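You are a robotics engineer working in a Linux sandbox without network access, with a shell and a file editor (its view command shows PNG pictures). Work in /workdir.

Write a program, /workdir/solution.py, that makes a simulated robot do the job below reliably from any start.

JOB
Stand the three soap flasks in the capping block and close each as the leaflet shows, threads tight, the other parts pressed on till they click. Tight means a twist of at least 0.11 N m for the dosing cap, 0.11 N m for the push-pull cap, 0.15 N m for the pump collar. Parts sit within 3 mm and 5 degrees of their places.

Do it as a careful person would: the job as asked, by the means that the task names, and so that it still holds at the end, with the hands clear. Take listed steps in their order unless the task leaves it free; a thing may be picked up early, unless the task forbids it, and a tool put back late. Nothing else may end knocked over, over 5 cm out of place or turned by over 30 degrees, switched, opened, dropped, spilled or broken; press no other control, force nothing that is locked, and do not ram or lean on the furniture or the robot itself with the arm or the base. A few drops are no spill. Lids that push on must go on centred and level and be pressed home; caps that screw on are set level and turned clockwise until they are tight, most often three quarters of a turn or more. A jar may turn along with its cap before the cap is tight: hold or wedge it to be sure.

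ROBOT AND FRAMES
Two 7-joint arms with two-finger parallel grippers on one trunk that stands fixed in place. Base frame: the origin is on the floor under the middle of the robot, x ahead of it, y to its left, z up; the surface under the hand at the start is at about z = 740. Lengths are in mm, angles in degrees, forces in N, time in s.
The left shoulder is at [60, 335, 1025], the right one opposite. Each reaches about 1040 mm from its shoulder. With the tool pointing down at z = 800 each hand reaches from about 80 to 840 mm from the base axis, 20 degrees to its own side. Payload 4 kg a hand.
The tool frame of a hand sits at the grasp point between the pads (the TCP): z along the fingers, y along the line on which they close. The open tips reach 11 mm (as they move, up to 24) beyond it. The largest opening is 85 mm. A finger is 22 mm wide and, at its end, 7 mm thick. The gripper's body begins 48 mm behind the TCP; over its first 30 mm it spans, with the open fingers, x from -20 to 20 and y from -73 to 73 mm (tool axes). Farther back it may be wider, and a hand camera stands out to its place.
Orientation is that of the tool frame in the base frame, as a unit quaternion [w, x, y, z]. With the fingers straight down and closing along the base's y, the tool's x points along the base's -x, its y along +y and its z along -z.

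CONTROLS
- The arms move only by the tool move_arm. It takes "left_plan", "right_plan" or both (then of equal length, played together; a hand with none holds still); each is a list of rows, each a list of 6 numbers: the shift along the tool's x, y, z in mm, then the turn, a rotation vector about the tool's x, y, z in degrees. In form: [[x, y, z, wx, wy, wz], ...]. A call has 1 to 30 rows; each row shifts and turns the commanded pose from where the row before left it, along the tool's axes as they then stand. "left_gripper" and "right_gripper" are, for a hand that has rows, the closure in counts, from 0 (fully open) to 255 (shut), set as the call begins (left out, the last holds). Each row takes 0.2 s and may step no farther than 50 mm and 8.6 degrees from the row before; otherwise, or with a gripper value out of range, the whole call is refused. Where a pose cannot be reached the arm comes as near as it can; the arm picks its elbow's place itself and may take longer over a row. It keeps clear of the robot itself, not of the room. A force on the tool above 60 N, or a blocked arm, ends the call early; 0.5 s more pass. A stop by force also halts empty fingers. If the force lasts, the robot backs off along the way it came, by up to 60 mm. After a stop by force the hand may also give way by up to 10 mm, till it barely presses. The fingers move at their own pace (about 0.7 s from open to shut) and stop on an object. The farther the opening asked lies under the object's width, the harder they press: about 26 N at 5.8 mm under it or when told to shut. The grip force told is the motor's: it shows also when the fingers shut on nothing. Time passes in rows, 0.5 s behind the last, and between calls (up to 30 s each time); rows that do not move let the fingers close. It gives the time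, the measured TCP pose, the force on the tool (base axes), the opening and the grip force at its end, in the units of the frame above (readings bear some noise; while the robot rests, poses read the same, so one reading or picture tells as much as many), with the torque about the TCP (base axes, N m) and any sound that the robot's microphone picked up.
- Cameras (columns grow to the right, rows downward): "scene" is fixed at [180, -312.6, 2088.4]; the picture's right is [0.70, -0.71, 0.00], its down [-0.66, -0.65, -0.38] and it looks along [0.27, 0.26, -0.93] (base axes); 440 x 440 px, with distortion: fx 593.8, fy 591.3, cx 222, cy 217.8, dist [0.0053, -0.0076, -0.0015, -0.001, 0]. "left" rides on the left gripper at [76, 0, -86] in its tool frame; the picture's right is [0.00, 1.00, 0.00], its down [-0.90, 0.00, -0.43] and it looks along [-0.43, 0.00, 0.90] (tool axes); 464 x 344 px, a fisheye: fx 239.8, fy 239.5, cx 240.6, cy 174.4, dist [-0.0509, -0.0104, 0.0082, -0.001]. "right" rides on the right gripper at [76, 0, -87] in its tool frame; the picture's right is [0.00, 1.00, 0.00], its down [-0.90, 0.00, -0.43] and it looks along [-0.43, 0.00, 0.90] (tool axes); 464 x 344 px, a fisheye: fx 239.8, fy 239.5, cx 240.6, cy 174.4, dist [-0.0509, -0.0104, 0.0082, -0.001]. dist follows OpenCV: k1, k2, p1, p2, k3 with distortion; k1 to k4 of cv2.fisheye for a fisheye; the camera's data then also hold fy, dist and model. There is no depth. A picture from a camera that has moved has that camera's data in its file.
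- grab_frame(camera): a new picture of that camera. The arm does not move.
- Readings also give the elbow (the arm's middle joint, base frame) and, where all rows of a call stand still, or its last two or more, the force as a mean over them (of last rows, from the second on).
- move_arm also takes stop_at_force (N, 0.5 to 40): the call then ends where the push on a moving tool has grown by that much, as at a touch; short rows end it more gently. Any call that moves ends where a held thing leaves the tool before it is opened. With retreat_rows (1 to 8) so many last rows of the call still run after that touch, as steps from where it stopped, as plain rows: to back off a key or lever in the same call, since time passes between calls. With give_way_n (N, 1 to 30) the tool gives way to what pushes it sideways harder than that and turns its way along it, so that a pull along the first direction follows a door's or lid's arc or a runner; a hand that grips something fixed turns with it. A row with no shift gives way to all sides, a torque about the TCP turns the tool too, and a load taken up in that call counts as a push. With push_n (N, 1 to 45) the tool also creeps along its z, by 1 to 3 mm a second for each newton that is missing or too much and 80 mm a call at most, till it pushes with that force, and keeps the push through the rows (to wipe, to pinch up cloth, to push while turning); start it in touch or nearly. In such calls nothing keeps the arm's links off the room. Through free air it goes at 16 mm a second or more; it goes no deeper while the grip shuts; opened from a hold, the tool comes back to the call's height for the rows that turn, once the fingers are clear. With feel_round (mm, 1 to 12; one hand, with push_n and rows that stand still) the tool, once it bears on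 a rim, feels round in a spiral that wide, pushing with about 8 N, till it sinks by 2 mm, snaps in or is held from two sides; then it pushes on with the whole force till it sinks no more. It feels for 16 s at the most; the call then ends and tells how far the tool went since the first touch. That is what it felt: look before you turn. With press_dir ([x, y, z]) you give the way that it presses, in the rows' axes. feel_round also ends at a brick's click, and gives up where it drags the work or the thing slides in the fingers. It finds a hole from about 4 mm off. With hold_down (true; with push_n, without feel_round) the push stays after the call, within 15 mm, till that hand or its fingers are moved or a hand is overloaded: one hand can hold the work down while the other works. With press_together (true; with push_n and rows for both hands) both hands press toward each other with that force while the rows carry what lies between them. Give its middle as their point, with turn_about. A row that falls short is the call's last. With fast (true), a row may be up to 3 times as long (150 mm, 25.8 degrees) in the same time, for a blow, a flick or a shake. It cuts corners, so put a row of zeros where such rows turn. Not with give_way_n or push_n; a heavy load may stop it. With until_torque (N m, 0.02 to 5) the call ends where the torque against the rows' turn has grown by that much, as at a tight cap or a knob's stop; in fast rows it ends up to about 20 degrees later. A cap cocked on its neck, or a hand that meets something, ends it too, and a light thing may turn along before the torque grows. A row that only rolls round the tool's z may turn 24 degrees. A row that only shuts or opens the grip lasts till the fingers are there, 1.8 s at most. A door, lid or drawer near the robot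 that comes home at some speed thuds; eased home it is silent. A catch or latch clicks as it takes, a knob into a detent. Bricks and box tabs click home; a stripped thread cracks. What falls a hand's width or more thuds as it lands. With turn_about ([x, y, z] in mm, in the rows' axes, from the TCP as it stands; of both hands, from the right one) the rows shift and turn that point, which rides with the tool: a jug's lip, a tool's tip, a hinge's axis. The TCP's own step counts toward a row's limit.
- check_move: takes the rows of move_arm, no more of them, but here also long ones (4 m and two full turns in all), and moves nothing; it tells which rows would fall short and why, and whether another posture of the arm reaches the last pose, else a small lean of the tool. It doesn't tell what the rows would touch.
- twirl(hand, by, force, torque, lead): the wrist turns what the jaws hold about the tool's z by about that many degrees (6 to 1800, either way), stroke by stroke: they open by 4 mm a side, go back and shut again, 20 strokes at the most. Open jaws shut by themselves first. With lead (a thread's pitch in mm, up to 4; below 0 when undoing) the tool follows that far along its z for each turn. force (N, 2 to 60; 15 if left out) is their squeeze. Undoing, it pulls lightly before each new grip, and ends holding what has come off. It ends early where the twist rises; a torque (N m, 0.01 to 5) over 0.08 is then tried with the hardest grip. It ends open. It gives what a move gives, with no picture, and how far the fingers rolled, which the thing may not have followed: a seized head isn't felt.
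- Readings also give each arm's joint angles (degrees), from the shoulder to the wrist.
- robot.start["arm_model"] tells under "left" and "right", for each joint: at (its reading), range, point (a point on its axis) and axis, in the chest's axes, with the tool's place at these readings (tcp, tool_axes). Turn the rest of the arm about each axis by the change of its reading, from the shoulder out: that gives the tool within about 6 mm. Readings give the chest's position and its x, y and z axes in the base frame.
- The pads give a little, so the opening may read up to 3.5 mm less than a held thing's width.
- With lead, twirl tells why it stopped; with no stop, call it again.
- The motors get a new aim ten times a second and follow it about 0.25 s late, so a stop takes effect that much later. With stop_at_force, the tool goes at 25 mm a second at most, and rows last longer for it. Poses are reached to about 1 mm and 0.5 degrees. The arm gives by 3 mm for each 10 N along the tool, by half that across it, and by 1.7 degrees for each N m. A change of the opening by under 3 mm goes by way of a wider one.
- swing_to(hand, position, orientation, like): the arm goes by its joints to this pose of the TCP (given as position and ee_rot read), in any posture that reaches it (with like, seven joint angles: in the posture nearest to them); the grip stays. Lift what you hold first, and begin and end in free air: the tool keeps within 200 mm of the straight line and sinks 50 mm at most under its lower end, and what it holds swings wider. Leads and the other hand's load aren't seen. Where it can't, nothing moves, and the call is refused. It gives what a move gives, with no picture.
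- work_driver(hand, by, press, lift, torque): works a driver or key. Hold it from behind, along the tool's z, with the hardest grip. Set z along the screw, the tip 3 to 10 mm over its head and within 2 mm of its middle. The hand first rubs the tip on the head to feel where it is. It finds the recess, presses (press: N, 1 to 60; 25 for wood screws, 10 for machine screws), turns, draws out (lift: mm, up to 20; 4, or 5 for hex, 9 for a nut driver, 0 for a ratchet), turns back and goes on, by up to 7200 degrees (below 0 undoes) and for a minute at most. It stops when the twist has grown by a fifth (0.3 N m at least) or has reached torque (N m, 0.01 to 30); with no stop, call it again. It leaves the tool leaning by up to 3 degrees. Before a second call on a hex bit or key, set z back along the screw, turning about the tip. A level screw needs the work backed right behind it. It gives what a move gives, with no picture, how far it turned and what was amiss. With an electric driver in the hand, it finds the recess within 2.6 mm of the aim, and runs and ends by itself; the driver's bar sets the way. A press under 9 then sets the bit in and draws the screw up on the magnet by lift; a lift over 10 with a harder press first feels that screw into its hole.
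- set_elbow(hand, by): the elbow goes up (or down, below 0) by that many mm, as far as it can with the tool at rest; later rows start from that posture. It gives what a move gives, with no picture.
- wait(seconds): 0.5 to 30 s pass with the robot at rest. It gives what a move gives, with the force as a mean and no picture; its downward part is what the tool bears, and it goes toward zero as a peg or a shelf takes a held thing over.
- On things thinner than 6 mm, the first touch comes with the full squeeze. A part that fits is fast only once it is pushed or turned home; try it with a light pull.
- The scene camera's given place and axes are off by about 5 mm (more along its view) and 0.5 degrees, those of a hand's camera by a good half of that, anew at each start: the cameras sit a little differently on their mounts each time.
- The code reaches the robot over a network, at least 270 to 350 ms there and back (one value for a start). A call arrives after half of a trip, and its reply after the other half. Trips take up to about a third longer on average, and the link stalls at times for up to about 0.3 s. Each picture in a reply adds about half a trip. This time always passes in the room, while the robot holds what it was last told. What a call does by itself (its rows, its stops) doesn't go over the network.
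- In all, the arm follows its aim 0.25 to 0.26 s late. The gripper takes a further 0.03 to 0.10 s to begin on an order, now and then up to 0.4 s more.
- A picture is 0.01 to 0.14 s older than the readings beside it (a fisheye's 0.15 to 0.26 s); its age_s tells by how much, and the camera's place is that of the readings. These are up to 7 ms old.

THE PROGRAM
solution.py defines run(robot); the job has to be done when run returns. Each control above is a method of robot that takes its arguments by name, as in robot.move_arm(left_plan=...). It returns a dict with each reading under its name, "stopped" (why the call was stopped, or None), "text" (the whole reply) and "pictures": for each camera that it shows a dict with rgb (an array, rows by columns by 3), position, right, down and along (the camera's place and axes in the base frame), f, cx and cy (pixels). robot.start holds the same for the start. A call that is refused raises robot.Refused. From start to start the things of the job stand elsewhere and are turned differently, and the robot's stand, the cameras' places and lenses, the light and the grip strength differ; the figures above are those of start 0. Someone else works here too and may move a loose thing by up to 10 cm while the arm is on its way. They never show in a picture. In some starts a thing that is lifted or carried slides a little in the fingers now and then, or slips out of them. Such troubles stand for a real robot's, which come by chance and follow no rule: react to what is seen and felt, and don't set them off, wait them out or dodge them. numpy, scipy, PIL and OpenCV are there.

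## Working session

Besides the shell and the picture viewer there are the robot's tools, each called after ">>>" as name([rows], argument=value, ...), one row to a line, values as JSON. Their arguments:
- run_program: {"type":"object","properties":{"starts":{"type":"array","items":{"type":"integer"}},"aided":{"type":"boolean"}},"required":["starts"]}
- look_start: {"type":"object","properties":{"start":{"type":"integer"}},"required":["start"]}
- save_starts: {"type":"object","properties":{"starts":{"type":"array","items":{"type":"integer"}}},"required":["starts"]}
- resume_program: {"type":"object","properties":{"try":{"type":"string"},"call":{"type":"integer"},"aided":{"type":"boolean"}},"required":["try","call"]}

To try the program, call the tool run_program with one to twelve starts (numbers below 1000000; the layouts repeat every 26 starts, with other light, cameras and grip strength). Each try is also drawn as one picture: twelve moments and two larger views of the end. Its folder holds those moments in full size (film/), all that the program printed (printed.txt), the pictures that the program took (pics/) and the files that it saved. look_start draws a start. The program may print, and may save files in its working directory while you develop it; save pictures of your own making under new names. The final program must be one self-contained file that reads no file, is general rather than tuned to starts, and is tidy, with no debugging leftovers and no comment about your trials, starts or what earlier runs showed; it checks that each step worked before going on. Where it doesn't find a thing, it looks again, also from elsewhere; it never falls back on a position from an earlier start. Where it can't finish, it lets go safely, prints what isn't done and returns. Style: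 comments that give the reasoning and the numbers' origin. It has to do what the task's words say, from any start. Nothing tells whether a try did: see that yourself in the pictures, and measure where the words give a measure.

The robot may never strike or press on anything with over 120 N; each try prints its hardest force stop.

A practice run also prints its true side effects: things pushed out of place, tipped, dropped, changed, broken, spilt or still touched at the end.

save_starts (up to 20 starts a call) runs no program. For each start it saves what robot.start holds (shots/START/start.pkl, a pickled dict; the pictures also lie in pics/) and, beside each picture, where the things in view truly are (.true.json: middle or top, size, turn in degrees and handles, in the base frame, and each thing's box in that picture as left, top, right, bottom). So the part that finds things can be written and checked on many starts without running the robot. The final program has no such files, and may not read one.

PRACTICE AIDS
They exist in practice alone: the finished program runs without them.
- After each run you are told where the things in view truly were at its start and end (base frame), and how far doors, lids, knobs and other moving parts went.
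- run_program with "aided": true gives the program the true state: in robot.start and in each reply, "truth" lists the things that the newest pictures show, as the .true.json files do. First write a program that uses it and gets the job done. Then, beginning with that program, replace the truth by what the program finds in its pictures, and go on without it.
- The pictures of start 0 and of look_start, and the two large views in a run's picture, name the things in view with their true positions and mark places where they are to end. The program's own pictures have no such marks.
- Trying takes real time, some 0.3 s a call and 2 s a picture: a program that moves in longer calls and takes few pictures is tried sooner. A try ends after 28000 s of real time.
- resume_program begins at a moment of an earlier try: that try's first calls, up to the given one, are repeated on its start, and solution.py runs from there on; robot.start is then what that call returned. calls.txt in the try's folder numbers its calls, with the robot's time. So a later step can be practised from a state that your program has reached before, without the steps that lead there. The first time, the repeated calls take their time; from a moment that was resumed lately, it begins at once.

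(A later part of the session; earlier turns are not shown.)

View /workdir/dev/a.png

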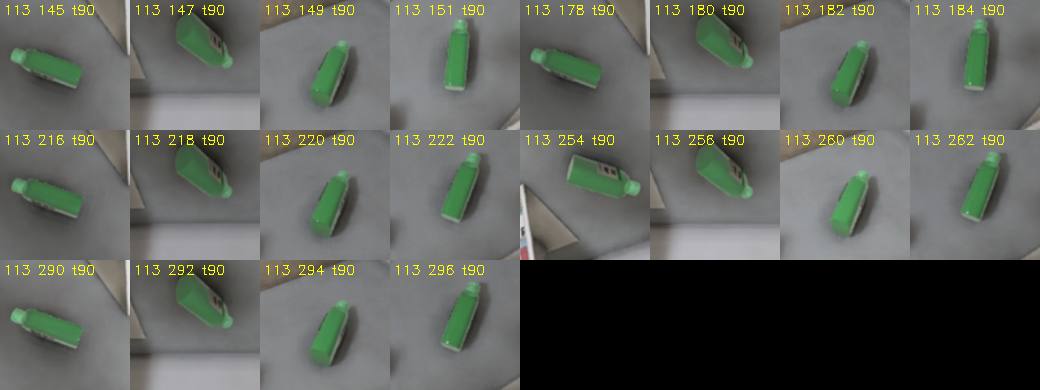

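```bash
cd /workdir; wc -l src/*.py; cat src/a_head.py src/b_things.py
```

```text
    64 src/a_head.py
   151 src/b_things.py
   334 src/c_vision.py
   345 src/d_scene.py
   226 src/e_arm.py
   379 src/f_plan.py
   520 src/g_job.py
  2019 total
"""Stand three soap flasks in the capping block and close them as the leaflet shows.

Lengths are in mm, angles in degrees, forces in N, torques in N m.
"""
from functools import lru_cache
from itertools import permutations, product, takewhile

import cv2
import numpy as np
from scipy.spatial.transform import Rotation

# ---------------------------------------------------------------- geometry

UP = np.array([0.0, 0.0, 1.0])
EYE = np.eye(3)
DOWN = np.diag([-1.0, 1.0, -1.0])  # fingers down, closing along the base's y


def turn(vector):
    """Rotation matrix of a rotation vector in degrees."""
    return cv2.Rodrigues(np.radians(np.array(vector, float)))[0]


def turn_vector(R):
    return Rotation.from_matrix(R).as_rotvec(degrees=True)


def yawed(angle):
    return turn([0, 0, angle])


def tool(yaw, lean=0.0):
    """Hand pointing down. With yaw 0 its camera is on the robot's side; lean > 0 lifts the camera."""
    return yawed(yaw) @ turn([0, lean, 0]) @ DOWN


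def unit(v):
    return v / (np.sqrt(np.einsum('...i,...i', v, v))[..., None] + 1e-12)


def wrap(angle):
    return (np.asarray(angle) + 180) % 360 - 180


def heading(v):
    return float(np.degrees(np.arctan2(v[1], v[0])))


def angle_between(a, b):
    return float(np.degrees(np.arccos(np.clip(unit(a) @ unit(b), -1, 1))))


def ramp(x, zero, one):
    return np.clip((x - zero) / (one - zero), 0, 1)


def corners(low, high):
    return np.array([[x, y, z] for x in (low[0], high[0]) for y in (low[1], high[1]) for z in (low[2], high[2])], float)


def box_distance(X, low, high):
    gaps = [np.maximum(a - X[..., i], X[..., i] - b) for i, (a, b) in enumerate(zip(low, high))]
    return np.sqrt(sum(np.maximum(gap, 0) ** 2 for gap in gaps)) + np.minimum(np.maximum.reduce(gaps), 0)


# ---------------------------------------------------------------- the things

TABLE = 740.0  # height of the bench top, from the task


class Shape:
    """A solid as a union of convex pieces. Its origin is the middle of its base, z is its axis."""

    def __init__(self, colour, pieces, under=()):
        self.colour = colour
        self.upper = pieces  # while it stands, the pieces under these are shaded, clear or in a holder
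        self.pieces = [*pieces, *under]
        self.points = np.vstack(self.pieces)
        self.bounds = self.points.min(0), self.points.max(0)
        self.piece_bounds = [(piece.min(0), piece.max(0)) for piece in self.pieces]
        self.height = self.points[:, 2].max()
        self.heart = UP * (np.vstack(pieces)[:, 2].min() + self.height) / 2
        self.radius = np.hypot(self.points[:, 0], self.points[:, 1]).max()
        self.girth = self.points[:, 1].max()  # the radius, leaving out a spout


def rings(*sections, at=(0, 0)):
    """Convex piece spanned by circles, each given as (height, radius)."""
    a = np.radians(np.arange(0, 360, 15))
    return np.vstack([np.c_[at[0] + r * np.cos(a), at[1] + r * np.sin(a), np.full(len(a), h)] for h, r in sections])


def ovals(*sections):
    """Convex piece spanned by superellipses, each given as (height, half length, half width, exponent)."""
    a = np.radians(np.arange(5, 360, 10))
    c, s = np.cos(a), np.sin(a)
    return np.vstack([np.c_[x * np.sign(c) * np.abs(c) ** (2 / n), y * np.sign(s) * np.abs(s) ** (2 / n),
                            np.full(len(a), h)] for h, x, y, n in sections])


def flask_shape(colour, neck):
    body = ovals((10, 26, 16.3, 4.2), (85, 26, 16.8, 4.2), (94, 22.8, 16.8, 3), (103, neck, neck, 2))
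    return Shape(colour, [body, rings((103, neck), (120, neck))], [ovals((0, 26, 16.3, 4.2), (10, 26, 16.3, 4.2))])


SPOUT = rings((0, 3), (31.5, 3)) @ turn([0, 90, 0]).T + [0, 0, 19.5]
SHAPES = {
    'blue flask': flask_shape('blue', 14.5),
    'green flask': flask_shape('green', 11),
    'pink flask': flask_shape('pink', 11.7),
    'insert': Shape('orange', [rings((0, 10.3), (9, 10.3)), rings((9, 13), (11, 13)), rings((11, 8), (27, 7))]),
    'dosing cap': Shape('red', [rings((0, 17.5), (38, 18), (40, 16))]),
    'push-pull cap': Shape('yellow', [rings((0, 15.3), (16.5, 15.3)), rings((16, 10.5), (21, 10.5)),
                                      rings((21, 4.3), (36, 4.3))]),
    'nozzle': Shape('navy', [rings((0, 8.6), (16.5, 9.2), (18, 7.8))]),
    'dust cover': Shape('mint', [rings((12, 13.4), (27, 13.4), (29, 12))], [rings((0, 13.8), (12, 13.8))]),
    'collar': Shape('black', [rings((0, 16.5), (16.5, 16.5), (18, 15))]),
    'pump head': Shape('white', [rings((17.5, 12.5), (24, 12.5)), SPOUT], [rings((0, 7.3), (17.5, 7.3))]),
    'pump': Shape('white', [rings((85, 12.5), (87, 12.5)), rings((87, 7), (102, 7)), rings((102, 4), (116, 4))],
                  [rings((0, 2.5), (55, 2.5)), rings((55, 7), (85, 7))]),
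    'tube': Shape('black', [rings((0, 10), (88, 10))]),
    'ring': Shape('black', [rings((0, 16.5), (12, 16.5))]),
    'peg': Shape('black', [rings((0, 4), (16, 4))]),
    'board': Shape('wood', [corners((-105, -100, 0), (105, 100, 10))]),
    'block': Shape('block', [corners((-34.7, -126.5, 0), (36.7, 126.5, 36))]),
    'leaflet': Shape('paper', [np.array([[x, y, z] for y in (-210, 210) for x, z in ((6, 0), (146, 265))], float)]),
}
# From close above, the collar's glossy top is as grey as the bench, so only its bore shows; the cover's wall pales.
FROM_ABOVE = {'collar': ('bore', [rings((18, 7.5))]), 'dust cover': ('mint', [rings((25, 13.4), (27, 13.4), (29, 12))])}
PITCH, POCKET_FLOOR = 84.2, 8.0  # spacing of the block's pockets, and their floor over the bench
ON_BOARD = {'tube': (68, -62, 10), 'peg': (0, -62, 10), 'ring': (-66, 62, 10)}
SHEET = np.array([-0.883, 0, 0.469])  # the leaflet's normal: it leans back by 28 degrees
# Cups have the same outline either way up. For each: two radii between which its closed end is flat, and
# how uneven that ring may look: twice as much as a flat end does in close views, half as much as a hollow one.
CUPS = {'dosing cap': (4, 15, 0.55), 'nozzle': (3, 7, 0.6), 'dust cover': (3, 12, 0.22), 'collar': (9.5, 14, 0.6)}
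FLASKS = ('blue flask', 'green flask', 'pink flask')
PARTS = ('insert', 'dosing cap', 'push-pull cap', 'nozzle', 'dust cover', 'collar', 'pump head')
# The leaflet's steps after the flasks, in its order. For each part: its flask, and the height of its base
# over the flask's base where it stops if it misses, where it rests when set on, and where it ends.
SEATS = {'insert': ('blue flask', 120, 113, 111), 'dosing cap': ('blue flask', 120, 112, 106),
         'push-pull cap': ('green flask', 120, 111, 105), 'nozzle': ('green flask', 141, 138, 128),
         'dust cover': ('green flask', 146, 126, 123), 'pump': ('pink flask', 120, 35, 35),
         'collar': ('pink flask', 122, 113, 107), 'pump head': ('pink flask', 151, 148, 139)}
ORDER = FLASKS + tuple(SEATS)


class Thing:
    def __init__(self, name, p, R=EYE):
        self.name, self.shape = name, SHAPES[name]
        self.p, self.R = np.array(p, float), np.array(R, float)
        self.match = 0.0  # how well its outline agreed with the pictures, 0 to 1

    def moved(self, p=None, R=None):
        return Thing(self.name, self.p if p is None else p, self.R if R is None else R)

    def nudged(self, change):
        """Shifted by the first three numbers and turned about its middle by the last three."""
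        Q, middle = turn(change[3:]), self.middle
        return self.moved(middle + change[:3] + Q @ (self.p - middle), Q @ self.R)

    def at(self, local):
        return np.asarray(local, float) @ self.R.T + self.p

    @property
    def middle(self):
        return self.at([0, 0, self.shape.height / 2])

    @property
    def heart(self):
        """The middle of what shows best."""
        return self.at(self.shape.heart if self.tilt < 45 else self.shape.points.mean(0))

    @property
    def tilt(self):
        return angle_between(self.R[:, 2], UP)

    @property
    def bottom(self):
        return self.at(self.shape.points)[:, 2].min()

    @property
    def top(self):
        return self.at(self.shape.points)[:, 2].max()

    def resting(self, floor):
        return self.moved(self.p + UP * (floor - self.bottom))

    def appearance(self, sight):
        """The colour and the pieces by which it is known at the end of this line of sight."""
        if self.name in FROM_ABOVE and unit(sight) @ self.R[:, 2] < -0.8 and np.linalg.norm(sight) < 220 and self.tilt < 15:
            return FROM_ABOVE[self.name]
        whole = self.tilt > 45 or (self.name == 'dust cover' and self.p[2] > TABLE + 100)
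        return self.shape.colour, self.shape.pieces if whole else self.shape.upper

    def distance(self, X):
        """Signed distance of the points X from the thing's hull."""
        L, shape = (X - self.p) @ self.R, self.shape
        if self.name == 'leaflet':
            # Its foot plate and prop fill the space behind it.
            return np.maximum(box_distance(L, (0, -210, 0), (193, 210, 265)), L @ SHEET)
        if self.name == 'block':
            solid = np.minimum(box_distance(L, *shape.bounds), box_distance(L, (-14, -150, 0), (14, 150, 8)))
            L = L - np.clip(np.round(L[..., 1:2] / PITCH), -1, 1) * [0, PITCH, 0]
            return np.maximum(solid, -box_distance(L, (-17.7, -27, POCKET_FLOOR), (17.7, 27, 200)))
        if self.name == 'board':
            return box_distance(L, *shape.bounds)
        nearest, r = np.inf, np.hypot(L[..., 0], L[..., 1])
        for low, high in shape.piece_bounds:
            if abs(low[0] + high[1]) < 0.01:  # a round piece
                piece = box_distance(np.stack([r, L[..., 2]], -1), (-high[0], low[2]), (high[0], high[2]))
            else:
                piece = box_distance(L, low, high)
            nearest = np.minimum(nearest, piece)
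        return nearest
```

```bash
cd /workdir; cat src/c_vision.py
```

```text
# ---------------------------------------------------------------- pictures

def tip_reach(opening):
    """How far the fingertips stand beyond the TCP; the linkage draws them back as it opens."""
    return float(np.interp(opening, [18, 32, 45, 58, 72, 85], [24, 23.3, 22, 19.7, 16.2, 11]))


def finger_boxes(opening):
    """Pad, backing and knuckle of both fingers, as (low, high) corners in the tool frame."""
    w, tip = opening / 2, tip_reach(opening)
    right = [((-11, w, tip - 38), (11, w + 7.5, tip)),
             ((-11, w, tip - 40), (11, w + 13, tip - 7)),
             ((-15, w, tip - 58), (15, w + 30, tip - 38))]
    return right + [((a[0], -b[1], a[2]), (b[0], -a[1], b[2])) for a, b in right]


# Hue, its tolerance and the saturation at the rim of each plastic, once the bench is balanced to grey.
COLOURS = {'blue': (216, 16, 0.14), 'green': (125, 13, 0.13), 'pink': (334, 19, 0.12),
           'orange': (21, 7, 0.50), 'red': (357, 9, 0.40), 'yellow': (47, 8, 0.48),
           'navy': (220, 18, 0.30), 'mint': (146, 11, 0.20), 'wood': (32, 9, 0.25)}


class Camera:
    """A hand's camera: its lens, its colour cast and the correction of its mounting."""

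    def __init__(self, picture):
        self.focal = np.array([picture['f'], picture['fy']])
        self.centre = np.array([picture['cx'], picture['cy']])
        self.dist = np.array(picture['dist'], float)
        self.cast = np.ones(3)
        self.mount = np.zeros(6)  # shift and turn in the camera's own axes
        rows, columns = picture['rgb'].shape[:2]
        uv = (np.dstack(np.meshgrid(np.arange(columns), np.arange(rows))) - self.centre) / self.focal
        radius = np.linalg.norm(uv, axis=2)
        angles = np.linspace(0, 1.5, 300)
        off_axis = np.interp(radius, self.bent(angles), angles)
        self.rays = np.dstack([unit(uv) * np.sin(off_axis)[..., None], np.cos(off_axis)])
        self.lit = radius < 1.0  # the fisheye's corners are black

    def bent(self, angle):
        return angle * np.polyval(np.r_[self.dist[::-1], 1], angle ** 2)

    def pixels(self, local):
        angle = np.minimum(np.arctan2(np.hypot(local[..., 0], local[..., 1]), local[..., 2]), 1.4)
        return self.centre + self.focal * unit(local[..., :2]) * self.bent(angle)[..., None]


class View:
    """One picture of a hand's camera, with the pose and the opening that the hand had."""

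    def __init__(self, camera, picture, hand_p, hand_R, opening):
        self.camera, self.rgb = camera, picture['rgb'].astype(np.float32)
        self.given_p = np.array(picture['position'], float)
        self.given_R = np.c_[picture['right'], picture['down'], picture['along']]
        self.hand_p, self.hand_R, self.opening = hand_p, hand_R, opening
        self.maps = {}
        self.clear = camera.lit & ~self.gripper_mask()

    def pose(self, mount=None):
        mount = self.camera.mount if mount is None else mount
        return self.given_p + self.given_R @ mount[:3], self.given_R @ turn(mount[3:])

    def pixels(self, X):
        p, R = self.pose()
        return self.camera.pixels((X - p) @ R)

    def gripper_mask(self):
        # 1.5 mm of margin for the mounting error; the linkage runs from the knuckles to the palm.
        boxes = [corners(np.subtract(a, 1.5), np.add(b, 1.5)) for a, b in finger_boxes(self.opening)]
        w, z = self.opening / 2, tip_reach(self.opening) - 42
        for side in (1, -1):
            knuckle, root = corners((-21, w - 8, z - 10), (21, w + 32, z)), corners((-21, 0, -85), (21, 76, -62))
            boxes.append(np.vstack([knuckle, root]) * [1, side, 1])
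        boxes.append(corners((-38, -40, -105), (38, 40, -68)))
        mask = np.zeros(self.rgb.shape[:2], np.uint8)
        for box in boxes:
            # Midpoints too, since the fisheye bends straight edges.
            points = ((box[:, None] + box[None]) / 2).reshape(-1, 3) @ self.hand_R.T + self.hand_p
            cv2.fillConvexPoly(mask, cv2.convexHull(self.pixels(points).round().astype(np.int32)), 1)
        return mask > 0

    def covered_by(self, leaflet):
        """The pixels that show the leaflet, whose drawings have the parts' own colours."""
        if 'leaflet' not in self.maps:
            eye, R = self.pose()
            eye, rays = (eye - leaflet.p) @ leaflet.R, self.camera.rays @ (R.T @ leaflet.R)
            reach = -(eye @ SHEET) / np.minimum(rays @ SHEET, -1e-6)
            hit = eye + rays * reach[..., None]
            self.maps['leaflet'] = (np.abs(hit[..., 1]) < 212) & (hit[..., 2] > 0) & (hit[..., 2] < 268)
        return self.maps['leaflet']

    def sample(self, image, X):
        """The image's values where the points X appear, and whether they are in plain sight."""
        u, v = np.moveaxis(self.pixels(X).round().astype(int), -1, 0)
        rows, columns = self.clear.shape
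        inside = (u >= 0) & (u < columns) & (v >= 0) & (v < rows)
        u, v = np.clip(u, 0, columns - 1), np.clip(v, 0, rows - 1)
        return image[v, u], inside & self.clear[v, u]

    def likeness(self, colour):
        """For each pixel, from 0 to 1: how much it looks like that colour."""
        if 'hsv' not in self.maps:
            self.maps['hsv'] = cv2.split(cv2.cvtColor(self.rgb / self.camera.cast.astype(np.float32), cv2.COLOR_RGB2HSV))
        if colour not in self.maps:
            hue, saturation, value = self.maps['hsv']
            if colour in COLOURS:
                middle, tolerance, rim = COLOURS[colour]
                like = ramp(180 - np.abs(np.abs(hue - middle) - 180), 1.3 * tolerance, 0.7 * tolerance)
                like *= ramp(saturation, rim - 0.1, rim + 0.1) * ramp(value, 15, 30)
            elif colour == 'block':
                like = ramp(saturation, 0.15, 0.35)
            elif colour == 'bore':
                like = ramp(value / (cv2.morphologyEx(value, cv2.MORPH_CLOSE, np.ones((31, 31))) + 1), 0.7, 0.4)
            elif colour == 'paper':
                level, ok = self.sample(value, bench_plane(TABLE)[10:-30:3, 35:-30:3])
                # Sunlit bench and walls are bright too, but only the leaflet has thin dark lines all over.
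                paper = cv2.morphologyEx(value, cv2.MORPH_CLOSE, np.ones((7, 7))) + 1
                like = ramp(paper / np.median(level[ok]), 1.0, 1.25) * ramp(saturation, 0.35, 0.25)
                lines = cv2.blur(ramp(1 - value / paper, 0.1, 0.2) * like * self.clear, (41, 41))
                like *= ramp(lines, 0.01, 0.03)
            elif colour == 'black':
                # Black and white are told against their surroundings, as the arm's shadow halves the brightness.
                ratio = value / self.surroundings(value)
                like = ramp(ratio, 0.75, 0.45) * ramp(saturation * ratio, 0.3, 0.2)
            else:
                white = value * (1 - saturation)
                level = np.minimum(self.surroundings(value), 1.2 * self.surroundings(white))
                like = ramp(white / level, 1.1, 1.35) * ramp(saturation, 0.25, 0.12)
            self.maps[colour] = like.astype(np.float32)
        return self.maps[colour]

    def surroundings(self, value):
        small = np.where(self.clear, value, np.median(value[self.clear]))[::4, ::4]
        small = cv2.medianBlur(np.clip(small, 1, 255).astype(np.uint8), 21)
        return cv2.resize(small, value.shape[::-1]).astype(np.float32)


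BENCH_X, BENCH_Y, CELL = np.arange(280, 1080, 4.0), np.arange(-600, 680, 4.0), 4.0


def bench_plane(z):
    return np.stack(np.broadcast_arrays(BENCH_X[:, None], BENCH_Y[None], z), -1).astype(float)


def balance(camera, views):
    """The bench is grey and fills most of the survey, so its median colour is the camera's cast."""
    seen = [view.sample(view.rgb, bench_plane(TABLE)[10:-30:3, 35:-30:3]) for view in views]
    colours = np.vstack([rgb[ok] for rgb, ok in seen]) + 1
    camera.cast = np.median(colours / colours.mean(1, keepdims=True), 0)


def vote(views, colour, z, leaflet=None):
    """Map of the bench at height z: the share of the views that show the colour there."""
    plane = bench_plane(z)
    total, count = 0.0, 0.5
    for view in views:
        like, ok = view.sample(view.likeness(colour), plane)
        if leaflet is not None:
            ok &= ~view.sample(view.covered_by(leaflet), plane)[0]
        total, count = total + like * ok, count + ok
    return (total / count).astype(np.float32)


def peaks(score, count, apart):
    score, found = score.copy(), []
    for _ in range(count):
        i, j = np.unravel_index(np.argmax(score), score.shape)
        found.append((float(score[i, j]), np.array([BENCH_X[i], BENCH_Y[j]])))
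        cv2.circle(score, (int(j), int(i)), int(apart / CELL), -9, -1)
    return found


def slab_score(votes, half_x, half_y, yaw, shift=0.0, behind=True, border=16):
    """Mean vote within a turned rectangle less the mean vote in a border round it."""
    n = int((np.hypot(half_x + abs(shift), half_y) + border) / CELL) + 1
    grid = np.stack(np.broadcast_arrays(*np.ogrid[-n:n + 1, -n:n + 1], 0), -1) * CELL @ yawed(yaw)
    outside = np.maximum(np.abs(grid[..., 0] - shift) - half_x, np.abs(grid[..., 1]) - half_y)
    inner, outer = outside <= 0, (outside > 0) & (outside <= border)
    if not behind:
        outer &= grid[..., 0] < shift + half_x
    return cv2.filter2D(votes, -1, inner / inner.sum() - outer / outer.sum(), borderType=cv2.BORDER_CONSTANT)


class Outline:
    """The pixels of one view that lie near a thing's outline, in mm on a plane through the thing."""

    def __init__(self, view, thing, softness, others=()):
        camera = view.camera
        self.view, (self.eye, R) = view, view.pose()
        colour, self.pieces = thing.appearance(thing.middle - self.eye)
        points = thing.at(np.vstack(self.pieces))
        sight = points.mean(0) - self.eye
        self.range, along = np.linalg.norm(sight), unit(sight)
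        across = unit(np.cross(R[:, 1], along))
        self.axes = np.c_[across, np.cross(along, across), along]
        self.pixel = self.range / camera.focal[0]
        self.soft = max(softness, 0.7 * self.pixel)
        self.usable = False
        if np.min(unit(points - self.eye) @ along) < 0.3 or along @ R[:, 2] < 0.45:
            return
        uv = view.pixels(np.vstack([points, (points + points[::-1]) / 2]))
        margin = 5 * self.soft / self.pixel + 0.1 * np.ptp(uv, axis=0).max()
        low, high = np.maximum(uv.min(0) - margin, 0).astype(int), np.maximum(uv.max(0) + margin, 0).astype(int)
        stride = int(1 + np.sqrt(np.prod(high - low) / 8000))
        window = np.s_[low[1]:high[1]:stride, low[0]:high[0]:stride]
        clear, like = view.clear[window], view.likeness(colour)[window]
        if colour in COLOURS:  # where glare has burnt the colour out, a pixel tells nothing
            clear = clear & ((view.rgb[window].max(2) < 240) | (like > 0.5))
        rays, like = camera.rays[window][clear] @ R.T, like[clear]
        self.xy = self.flat(rays)
        distance = self.distance(thing)
        band = np.flatnonzero(np.abs(distance) < 4 * self.soft)
        if len(band) > 500:
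            band = band[np.linspace(0, len(band) - 1, 500).astype(int)]
        steps, extent = np.arange(self.range - 4, 40, -5.0)[:70], np.abs(self.xy[band]).max(initial=0) * 1.4
        for other in others:
            near = steps[other.distance(self.eye + along * steps[:, None]) < extent]
            if len(near) and len(band):
                band = band[other.distance(self.eye + rays[band] * near[:, None, None]).min(0) > 1.5]
        self.xy, self.like, distance = self.xy[band], like[band], distance[band]
        if len(band) < 25:
            return
        # Only an outline that is seen on at least half of its round tells where the thing is.
        sectors = (np.arctan2(self.xy[:, 1], self.xy[:, 0]) * 6 / np.pi // 1)[distance > 0]
        self.share = len(set(sectors)) / 12
        self.usable = self.share >= 0.5 and np.sum(distance < 0) > 8

    def flat(self, directions):
        local = directions @ self.axes
        return local[:, :2] * (self.range / np.maximum(local[:, 2:], 1e-3))

    def distance(self, thing):
        """Signed distance of the pixels from the thing's silhouette."""
        nearest = np.inf
        for piece in self.pieces:
            points = self.flat(thing.at(piece) - self.eye)
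            hull = points[cv2.convexHull(points.astype(np.float32), returnPoints=False)[:, 0]]
            normals = unit(np.roll(hull, -1, 0) - hull)[:, ::-1] * [1, -1]
            nearest = np.minimum(nearest, (normals @ self.xy.T - np.sum(normals * hull, 1)[:, None]).max(0))
        return nearest

    def residual(self, thing, grown=0.0):
        cover = 0.5 - 0.5 * np.tanh((self.distance(thing) - grown * self.pixel) / (2 * self.soft))
        # This weight makes one view worth about a third of a pixel, on the scale of the priors.
        return (cover - self.like) * np.sqrt(500 * self.share / len(cover))

    def match(self, thing):
        """The colour's share just inside the outline less its share just outside."""
        distance = self.distance(thing)
        inside, outside = distance < -0.5 * self.soft, distance > 0.5 * self.soft
        return self.like[inside].mean() - self.like[outside].mean() if inside.any() and outside.any() else 0.0


def fit(thing, views, spread, others=(), softness=(2.0, 0.0), floor=None):
    """Move the thing till its outline agrees with the views.

    spread: how far it may plausibly shift along and turn about the base's axes; 0 holds it fast.
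    floor: the height that it has to rest on.
    """
    spread = np.array(spread, float)
    free = np.flatnonzero(spread)

    def placed(x):
        change = np.zeros(6)
        change[free] = x[:-1]
        return thing.nudged(change) if floor is None else thing.nudged(change).resting(floor)

    # The last unknown is how much blur and the colour threshold swell the outline, in pixels.
    x, scale, outlines = np.zeros(len(free) + 1), np.r_[spread[free], 0.3], []
    for soft in softness:
        outlines = [o for o in (Outline(view, placed(x), soft, others) for view in views) if o.usable]
        if not outlines:
            return thing.moved()

        def residual(x):
            guess = placed(x)
            return np.concatenate([o.residual(guess, x[-1]) for o in outlines] + [x / scale])

        for _ in range(8):
            r = residual(x)
            J = np.stack([(residual(x + step) - r) / 0.1 for step in 0.1 * np.eye(len(x))], 1)
            step = -np.linalg.solve(J.T @ J, J.T @ r)
            x = x + step * min(1, 8 / (np.abs(step).max() + 1e-9))
            if np.abs(step).max() < 0.05 + 0.1 * soft:
                break
    return judged(placed(x), views, others)


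def judged(thing, views, others=(), soft=1.2):
    """The thing with its match filled in. The shapes are true to about a millimetre, hence the softness."""
    outlines = [o for o in (Outline(view, thing, soft, others) for view in views) if o.usable]
    thing.match = float(sum(o.match(thing) * o.share for o in outlines) / (sum(o.share for o in outlines) + 0.1))
    return thing


def calibrate(things, views, softness, others=(), spread=(10, 10, 0, 0, 0, 10)):
    """Correct the cameras' mountings, and the things' places with them, till all views agree."""
    cameras = list({id(view.camera): view.camera for view in views}.values())
    size = 6 * (len(cameras) + len(things))
    # The mountings are off by about 3 mm and 0.3 degrees, says the task.
    scale = np.r_[np.tile([3, 3, 3, 0.4, 0.4, 0.4], len(cameras)), np.tile(np.maximum(spread, 1e-3), len(things))]
    for soft in softness:
        H, g = np.diag(scale ** -2.0), np.zeros(size)
        g[:6 * len(cameras)] = np.concatenate([camera.mount for camera in cameras])
        g /= scale ** 2
        for i, thing in enumerate(things):
            screens = [other for other in others if other is not thing and other.name != 'board'
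                       and other.distance(thing.middle) < 150]
            for view in views:
                outline = Outline(view, thing, soft, screens)
                if not outline.usable:
                    continue
                r = outline.residual(thing)
                J = np.stack([outline.residual(thing.nudged(step)) - r for step in 0.1 * np.eye(6)], 1) / 0.1
                swell = (outline.residual(thing, 0.1) - r) / 0.1
                swell /= np.sqrt(swell @ swell + 1)
                J, r = J - np.outer(swell, swell @ J), r - swell * (swell @ r)
                # A camera that shifts or turns sees what it would see if the thing moved the other way.
                eye, R = view.pose()
                link, j, k = np.zeros((6, size)), 6 * cameras.index(view.camera), 6 * (len(cameras) + i)
                link[:3, j:j + 3] = link[3:, j + 3:j + 6] = -R
                link[:3, j + 3:j + 6] = np.radians(np.cross(thing.middle - eye, R.T).T)
                link[:, k:k + 6] = np.eye(6)
                weight = (0.02 + max(outline.match(thing), 0)) ** 2
                H += weight * link.T @ (J.T @ J) @ link
                g += weight * link.T @ (J.T @ r)
        step = -np.linalg.solve(H, g).reshape(-1, 6)
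        for camera, change in zip(cameras, step):
            camera.mount = camera.mount + change
        for thing, change in zip(things, step[len(cameras):]):
            better = thing.nudged(change)
            thing.p, thing.R = better.p, better.R
```

```bash
cd /workdir; cat src/d_scene.py
```

```text
# ---------------------------------------------------------------- finding the things

SIDE_WALL, BACK_WALL = 600, 480  # from the block, which is bolted to the bench, to the walls on both sides and behind it
SHIFTING, TURNING, LEANING = (15, 15, 0, 0, 0, 0), (15, 15, 0, 0, 0, 30), (5, 5, 0, 12, 12, 20)  # spreads for fit
# How a thing rests on its side, as (tilt, turn about its axis); this follows from its profile.
LYING = {'insert': ((109, 0), (73, 0)), 'push-pull cap': ((90, 0), (119, 0)), 'pump': ((83, 0),),
         'pump head': ((73, 73), (73, -73)), **dict.fromkeys(FLASKS, ((90, 90),)), **dict.fromkeys(CUPS, ((90, 0),))}
# A thing matches its outline by 0.5 to 0.9, in deep shade by 0.3; a place without it by less than that.
SEEN, FOUND = 0.35, 0.25


def best_of(things):
    return max(things, key=lambda thing: thing.match)


def nearest(views, thing, count=6):
    """The closest of the views that have the thing in sight."""
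    seeing = [view for view in views if view.sample(view.clear, thing.middle)[1]]
    return sorted(seeing, key=lambda view: np.linalg.norm(view.given_p - thing.middle))[:count]


class Scene:
    """What is known of the bench: every thing's last seen pose."""

    def __init__(self):
        self.things = {}
        self.pockets = {}  # flask name -> offset of its pocket along the block
        self.mounted = []  # names of the things that are on their seats
        self.set_down = set()  # names of the things that are known only from where the hand let them go

    def __getitem__(self, name):
        return self.things[name]

    def __setitem__(self, name, thing):
        self.things[name] = thing

    def others(self, *names):
        return [thing for name, thing in self.things.items() if name not in names]

    def screens(self, thing):
        """Things near enough to hide a part of this one. The board only ever lies under it."""
        return [other for other in self.others(thing.name, 'board') if other.distance(thing.middle) < 150]

    def floor(self, xy):
        """Height of what a small thing would stand on at this place."""
        heights = np.arange(TABLE + 40, TABLE, -0.5)
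        column = np.c_[np.tile(xy[:2], (len(heights), 1)), heights]
        solid = np.min([self[name].distance(column) for name in ('block', 'board')], 0) <= 0
        return heights[solid].max() if solid.any() else TABLE

    def floors(self, spot, radius):
        """The heights of all that lies within the radius round the spot."""
        return sorted({self.floor(spot + yawed(a) @ [r, 0, 0]) for r, a in [(0, 0), *product([radius], range(0, 360, 45))]})

    def top_under(self, thing):
        """Height of the highest thing that this one is in or over."""
        column = np.linspace(np.r_[thing.middle[:2], TABLE], thing.middle, 30)
        return max([TABLE] + [other.top for other in self.others(thing.name, 'leaflet')
                              if other.distance(column).min() < thing.shape.radius])

    def wall_distance(self, X):
        x, y, _ = self['block'].p
        return np.minimum(SIDE_WALL - np.abs(X[..., 1] - y), BACK_WALL - (X[..., 0] - x))

    def copy(self, *without):
        scene = Scene()
        scene.things = {thing.name: thing for thing in self.others(*without)}
        scene.pockets, scene.mounted = self.pockets, list(self.mounted)
        return scene

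    def loose(self):
        return [self[name] for name in FLASKS + PARTS if name in self.things and name not in self.mounted]

    def seat(self, name):
        """The pose in which the thing is to end."""
        block = self['block']
        if name in FLASKS:
            return Thing(name, block.at([0, self.pockets[name], POCKET_FLOOR]), block.R @ yawed(90))
        flask, _, _, home = SEATS[name]
        return Thing(name, self[flask].p + UP * home, block.R @ yawed(180))

    @property
    def next(self):
        return next((name for name in ORDER if name not in self.mounted), None)

    def on_seat(self, name):
        """Whether the thing is on its seat, if perhaps not yet pressed or screwed down."""
        off = self[name].p - self.seat(name).p
        return name == self.next and self[name].tilt < 4 and np.hypot(*off[:2]) < 4 and -3 < off[2] < 13

    def over_seat(self, name):
        """Whether the part is on top of its flask, however askew."""
        return name in SEATS and np.linalg.norm(self[name].middle - self.seat(name).middle) < 25 and self[name].top > TABLE + 120

    def entry(self, name):
        """How far over its seat the thing has to be to clear all that is under it."""
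        seat = self.seat(name)
        under = [self[other] for other in self.stack(seat)[1:]] + [self['block']]
        return max(thing.p[2] + thing.shape.height for thing in under) - seat.p[2]

    def stack(self, thing):
        """Names of the thing and of all that is mounted on the same axis."""
        return [thing.name] + [name for name in self.mounted if np.linalg.norm((self[name].p - thing.p)[:2]) < 20]

    def gap(self, X, radius, skip=()):
        """The least distance between these spheres and the room or the things, but for those to skip."""
        # Heights are known well and fingers have to come close to the bench, so those gaps count fourfold.
        under = X[:, 2] - radius
        gaps = [4 * (under.min() - TABLE), np.min(self.wall_distance(X) - radius) - 8]
        for thing in self.others(*skip):
            x, y, z = thing.middle
            size = thing.shape.radius + thing.shape.height / 2 + 35
            near = np.flatnonzero(under < z + (size if thing.R[2, 2] < 0.99 else thing.shape.height / 2 + 35))
            near = near[np.hypot(X[near, 0] - x, X[near, 1] - y) < size + radius[near]]
            if len(near):
                gap = np.min(thing.distance(X[near]) - radius[near])
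                gaps.append(4 * gap if thing.name == 'board' else gap - 10 * (thing.name == 'leaflet'))
        return min(gaps)

    def aimed(self, views, thing):
        """A pump head that stands, turned to where the views show its spout. Any other thing comes back as it is.

        The spout adds too little to the outline, so it is sought as a white line between darker flanks.
        """
        if thing.name != 'pump head' or 45 < thing.tilt < 135:
            return thing
        yaws = np.arange(-180, 180, 3)
        lines = np.array([[[r, y, 19.5] for r in range(17, 31, 2)] for y in (0, -6.5, 6.5)])
        X = thing.at([lines @ yawed(yaw).T for yaw in yaws])
        total, count = 0.0, 0.3
        for view in views:
            like, ok = view.sample(view.likeness('white'), X)
            ok = np.all(ok & ~view.sample(view.covered_by(self['leaflet']), X)[0], 1)
            total, count = total + np.mean((like[:, 0] - like[:, 1:].max(1)) * ok, 1), count + ok.mean(1)
        ridge = sum(np.roll(total / count, shift) for shift in (-1, 0, 1)) / 3
        # A spout scores about 0.7, the stem or a pale neighbour 0.25 at most.
        return thing.moved(R=thing.R @ yawed(yaws[np.argmax(ridge)])) if ridge.max() > SEEN else thing

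    def track(self, name, views):
        """The thing as these views show it near its last pose, or None if it is not there."""
        was = self[name]
        # How a round thing is turned does not show while it stands, nor in a single view how a flask is.
        shows_turn = was.tilt > 4 or name == 'pump head' or (name in FLASKS and len(views) > 1)
        now = fit(self.aimed(views, was), views, TURNING if shows_turn else SHIFTING, self.screens(was), (3, 1.5, 0))
        near = np.linalg.norm(now.middle - was.middle) < 7 and np.linalg.norm(turn_vector(now.R @ was.R.T)) < 20
        return now if now.match > SEEN and near else None

    def vanished(self, view):
        """The loose things whose places lie near and in plain sight, yet show nothing of them."""
        outlines = [(thing, Outline(view, thing, 2, self.others(thing.name, 'board'))) for thing in self.loose()
                    if np.linalg.norm(thing.middle - view.given_p) < 450]
        return [thing for thing, outline in outlines if outline.usable and outline.share > 0.7 and outline.match(thing) < 0.05]

    def find_slab(self, views, name, votes):
        half_x, half_y, _ = SHAPES[name].bounds[1]
        _, xy, yaw = max((peaks(slab_score(votes, half_x, half_y, yaw), 1, 0)[0] + (yaw,) for yaw in range(-90, 90, 6)),
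                         key=lambda found: found[0])
        return fit(Thing(name, [*xy, TABLE], yawed(yaw)), views, TURNING, softness=(4, 2))

    def find_block(self, views):
        """The block, turned so that its labels face along its own -x, and the label of each pocket."""
        block = self.find_slab(views, 'block', vote(views, 'block', TABLE + 20))
        readings = []
        for side in (block, block.moved(R=block.R @ yawed(180))):
            facing = [view for view in views if (view.pose()[0] - side.p) @ side.R[:, 0] < -80]
            score = np.zeros((3, 3))
            for view in facing:
                for i, name in enumerate(FLASKS):
                    for j in range(3):
                        patch = side.at([[-34, (j - 1) * PITCH + y, z] for y in (-15, -5, 5, 15) for z in (14, 18, 22)])
                        like, ok = view.sample(view.likeness(SHAPES[name].colour), patch)
                        score[i, j] += np.mean(like * ok)
            order = max(permutations(range(3)), key=lambda order: score[range(3), order].sum())
            readings.append((score[range(3), order].sum(), side, order))
        strength, side, order = max(readings, key=lambda reading: reading[0])
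        side.match = block.match if strength > 1 else 0.0
        self.pockets = {name: (j - 1) * PITCH for name, j in zip(FLASKS, order)}
        return side

    def find_board(self, views):
        """The board is nearly square; the black tube and ring on it tell how it is turned."""
        votes = vote(views, 'wood', TABLE + 8) * (self['block'].distance(bench_plane(TABLE + 8)) > 20)
        board = self.find_slab(views, 'board', votes.astype(np.float32))

        def blackness(guess):
            tube = guess.at(np.array(ON_BOARD['tube']) + np.outer([10, 30, 50, 70], UP))
            return sum(np.sum(np.multiply(*view.sample(view.likeness('black'), tube))) for view in views)

        board = max((board.moved(R=board.R @ yawed(a)) for a in (0, 90, 180, 270)), key=blackness)
        return fit(board, views, TURNING, softness=(2, 0))

    def find_leaflet(self, views):
        """A bright sheet that rises from the bench, with bare bench before its foot."""
        votes = vote(views, 'paper', TABLE + 10)
        _, xy, yaw = max((peaks(slab_score(votes, 30, 210, yaw, shift=40, behind=False), 1, 0)[0] + (yaw,)
                          for yaw in range(-24, 25, 4)), key=lambda found: found[0])
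        return fit(Thing('leaflet', [*xy, TABLE], yawed(yaw)), views, TURNING, softness=(6, 3))

    def spots(self, views, name):
        """The places where the views agree best on a patch of the thing's colour and size."""
        shape = SHAPES[name]
        z, size = TABLE + 5 + 0.6 * min(shape.height, 40), 2.5 if name in FLASKS else 1
        votes, plane = vote(views, shape.colour, z, self['leaflet']), bench_plane(z)
        score = cv2.GaussianBlur(votes, (0, 0), 1.3 * size) - cv2.GaussianBlur(votes, (0, 0), 6 * size)
        for other in self.others(name, 'board'):
            # The black ring and tube look like the collar and the block's labels like the flasks: a wide berth for those.
            alike = other.shape.colour == shape.colour or (other.name == 'block' and name in FLASKS)
            score[other.distance(plane - UP * 10 * (other.name == 'ring')) < (10 if alike else 4)] = -1
        found = peaks(score, 3, 25 * size)
        return [np.r_[xy, z] for strength, xy in found if strength >= 0.4 * found[0][0]] or [np.r_[found[0][1], z]]

    def best_fit(self, views, name, spot, attitudes):
        """The best fit that starts from one of the attitudes, resting on anything that lies under the spot."""
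        guesses = [Thing(name, 2 * spot - Thing(name, spot, R).heart, R).resting(floor)
                   for floor in self.floors(spot, SHAPES[name].girth) for R in attitudes]
        views, screens = nearest(views, guesses[0]), self.screens(guesses[0])
        # Fitting is slow, so distant views, which cannot tell much anyway, get only the most promising guesses.
        if len(guesses) > 3 and np.linalg.norm(views[0].given_p - spot) > 260:
            guesses = sorted((judged(guess, views[:3], screens, 3) for guess in guesses), key=lambda guess: guess.match)[-3:]
        rough = best_of([fit(guess, views, TURNING, screens, (3, 1.5)) for guess in guesses])
        return fit(self.aimed(views, rough), views, TURNING, screens, (1.5, 0))

    def standing(self, views, name, spot):
        thing = self.best_fit(views, name, spot, [self['block'].R])  # square to the block, so that a grasp can be too
        if name in FLASKS:
            thing = self.best_fit(views, name, thing.heart, [yawed(yaw) for yaw in range(0, 180, 30)])
        return thing

    def fallen(self, views, name, spot):
        """The best fit on its side or on its head. A cup's outline does not tell its ends apart."""
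        yaws = range(0, 180 if name in CUPS else 360, 30)
        attitudes = [yawed(yaw) @ turn([0, tilt, 0]) @ yawed(roll) for yaw in yaws for tilt, roll in LYING[name]]
        fits = [self.best_fit(views, name, spot, attitudes)]
        if name in ('insert', 'dust cover', 'pump head'):  # these look different on their heads
            fits.append(self.best_fit(views, name, spot, [DOWN]))
        return best_of(fits)

    def settle(self, views, name, spots):
        """The thing's pose at the best of these spots. Standing is likelier, so lying has to fit clearly better."""
        if name == 'pump':
            return best_of([self.fallen(views, name, spot) for spot in spots])
        upright, spot = max(((self.standing(views, name, spot), spot) for spot in spots), key=lambda pair: pair[0].match)
        fallen = self.fallen(views, name, upright.heart if name in PARTS else spots[0])
        self.debug = upright, fallen
        return fallen if fallen.match > upright.match + 0.06 else upright

    def find(self, views, name):
        """The thing's likeliest pose anywhere on the bench."""
        if name == 'pump':
            holder = Thing(name, self['tube'].p + 3 * UP)
            if judged(holder, nearest(views, holder), self.screens(holder), 2).match > 0.15:
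                holder.match = 1.0  # its place is known from the board, so a faint sight of it is enough
                return holder
        return self.settle(views, name, self.spots(views, name))

    def survey(self, views):
        self['block'] = self.find_block(views)
        self['leaflet'] = self.find_leaflet(views)
        self.set_board(self.find_board(views))
        for name in FLASKS + PARTS:
            self[name] = best_of([self.standing(views, name, spot) for spot in self.spots(views, name)])
        marks = [thing for thing in self.others('leaflet', *ON_BOARD) if thing.match > 0.2]
        calibrate(marks, views, (2.5, 1.5, 0), self.others())
        self.set_board(self['board'])
        for name in ORDER:
            self[name] = self.find(views, name)
        marks = [thing for thing in self.others('leaflet', 'pump', *ON_BOARD) if thing.tilt < 1]
        calibrate(marks, views, (0, 0), self.others())
        self.set_board(self['board'])

    def refresh(self, views, suspect):
        """Check every loose thing and find those anew that are gone, and the suspect. Returns their names."""
        names = [name for name in ORDER if name not in self.mounted]
        gone = [name for name in names if name == suspect or not self.track(name, nearest(views, self[name]))]
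        for name in gone:
            del self.things[name]
        for name in gone:
            self[name] = self.find(views, name)
        if self.next in gone:  # it may have fallen on to its seat
            seat = self.seat(self.next)
            seat = fit(self.aimed(views, seat), nearest(views, seat), (0, 0, 4, 0, 0, 30), self.screens(seat))
            if seat.match > max(self[self.next].match, SEEN):
                self[self.next] = seat
        self.set_down -= set(names)
        return gone

    def may_lean(self, thing):
        """Whether it is at a neighbour, or at a step that is low enough to prop it up."""
        reach = thing.shape.girth + 1
        return (np.any(np.diff(self.floors(thing.middle, reach)) < 2 * reach)
                or any(other.distance(thing.middle) < reach for other in self.others(thing.name, 'board', 'block')))

    def doubtful(self, thing):
        """Whether distant views are not enough to tell how the thing rests."""
        return thing.tilt > 1 or (thing.name != 'pump' and (thing.match < 0.5 or self.may_lean(thing)))

    def refine(self, name, views):
        """Tell from close views how the thing rests."""
        if self.over_seat(name):
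            self[name] = self.perched(views, name)
            return
        thing = self.settle(views, name, [self[name].heart])
        if self.may_lean(thing):
            floor = self.floors(thing.middle, thing.shape.girth + 1)[0]
            leaning = fit(thing, views, LEANING, self.screens(thing), (3, 1.5, 0), floor)
            self.debug += leaning,
            if leaning.match > thing.match + 0.03 and angle_between(leaning.R[:, 2], thing.R[:, 2]) > 6:
                thing = leaning
        self[name] = self.right_way_round(views, thing) if name in CUPS else thing

    def perched(self, views, name):
        """The pose of a part on top of its flask: level, unless it fits clearly better askew."""
        seat = self.seat(name)
        screens = self.screens(seat)
        level = fit(self.aimed(views, seat.moved(seat.p + 3 * UP)), views, (2, 2, 6, 0, 0, 30), screens, (3, 1.5, 0))
        sides = [yawed(angle)[:, 0] for angle in range(0, 360, 30)]
        guesses = [level.nudged(np.r_[tilt * (side + 0.5 * UP) / 6, tilt * np.cross(UP, side)]) for side in sides for tilt in (20, 45)]
        guesses = sorted((judged(guess, views, screens, 2) for guess in guesses), key=lambda guess: guess.match)[-4:]
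        askew = best_of([fit(guess, views, (8, 8, 8, 20, 20, 20), screens, (2, 1, 0)) for guess in guesses])
        self.debug = level, askew
        return askew if askew.match > level.match + 0.06 and askew.tilt > 10 else level

    def right_way_round(self, views, cup):
        """The cup with its axis running from its open end to its closed one."""
        inner, outer, limit = CUPS[cup.name]
        hollow = 0.0  # evidence that the end taken for the closed one is the open one
        for view in views:
            facing = unit(view.given_p - cup.middle) @ cup.R[:, 2]
            face = cup.at(rings(*[(cup.shape.height * (facing > 0), r) for r in np.linspace(inner, outer, 8)]))
            rgb, ok = view.sample(view.rgb / view.camera.cast + 8, face)  # the 8 keeps dark grain from counting
            lines = np.linspace(face[-24:], view.given_p, 40)[1:]
            if abs(facing) > 0.4 and ok.all() and all(other.distance(lines).min() > 0 for other in self.screens(cup)):
                low, high = np.percentile(np.log([rgb.max(1), rgb.min(1) / rgb.max(1)]), [10, 90], axis=1)
                hollow += np.sign(facing) * np.log(np.sum(high - low) / limit + 0.01)
        self.ends = round(hollow, 1)
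        flipped = cup.nudged(np.r_[0, 0, 0, 180 * cup.R[:, 0]])
        flipped.match = cup.match
        return flipped if hollow > 0 else cup

    def set_board(self, board):
        self['board'] = board
        for name, place in ON_BOARD.items():
            self[name] = Thing(name, board.at(place))
```

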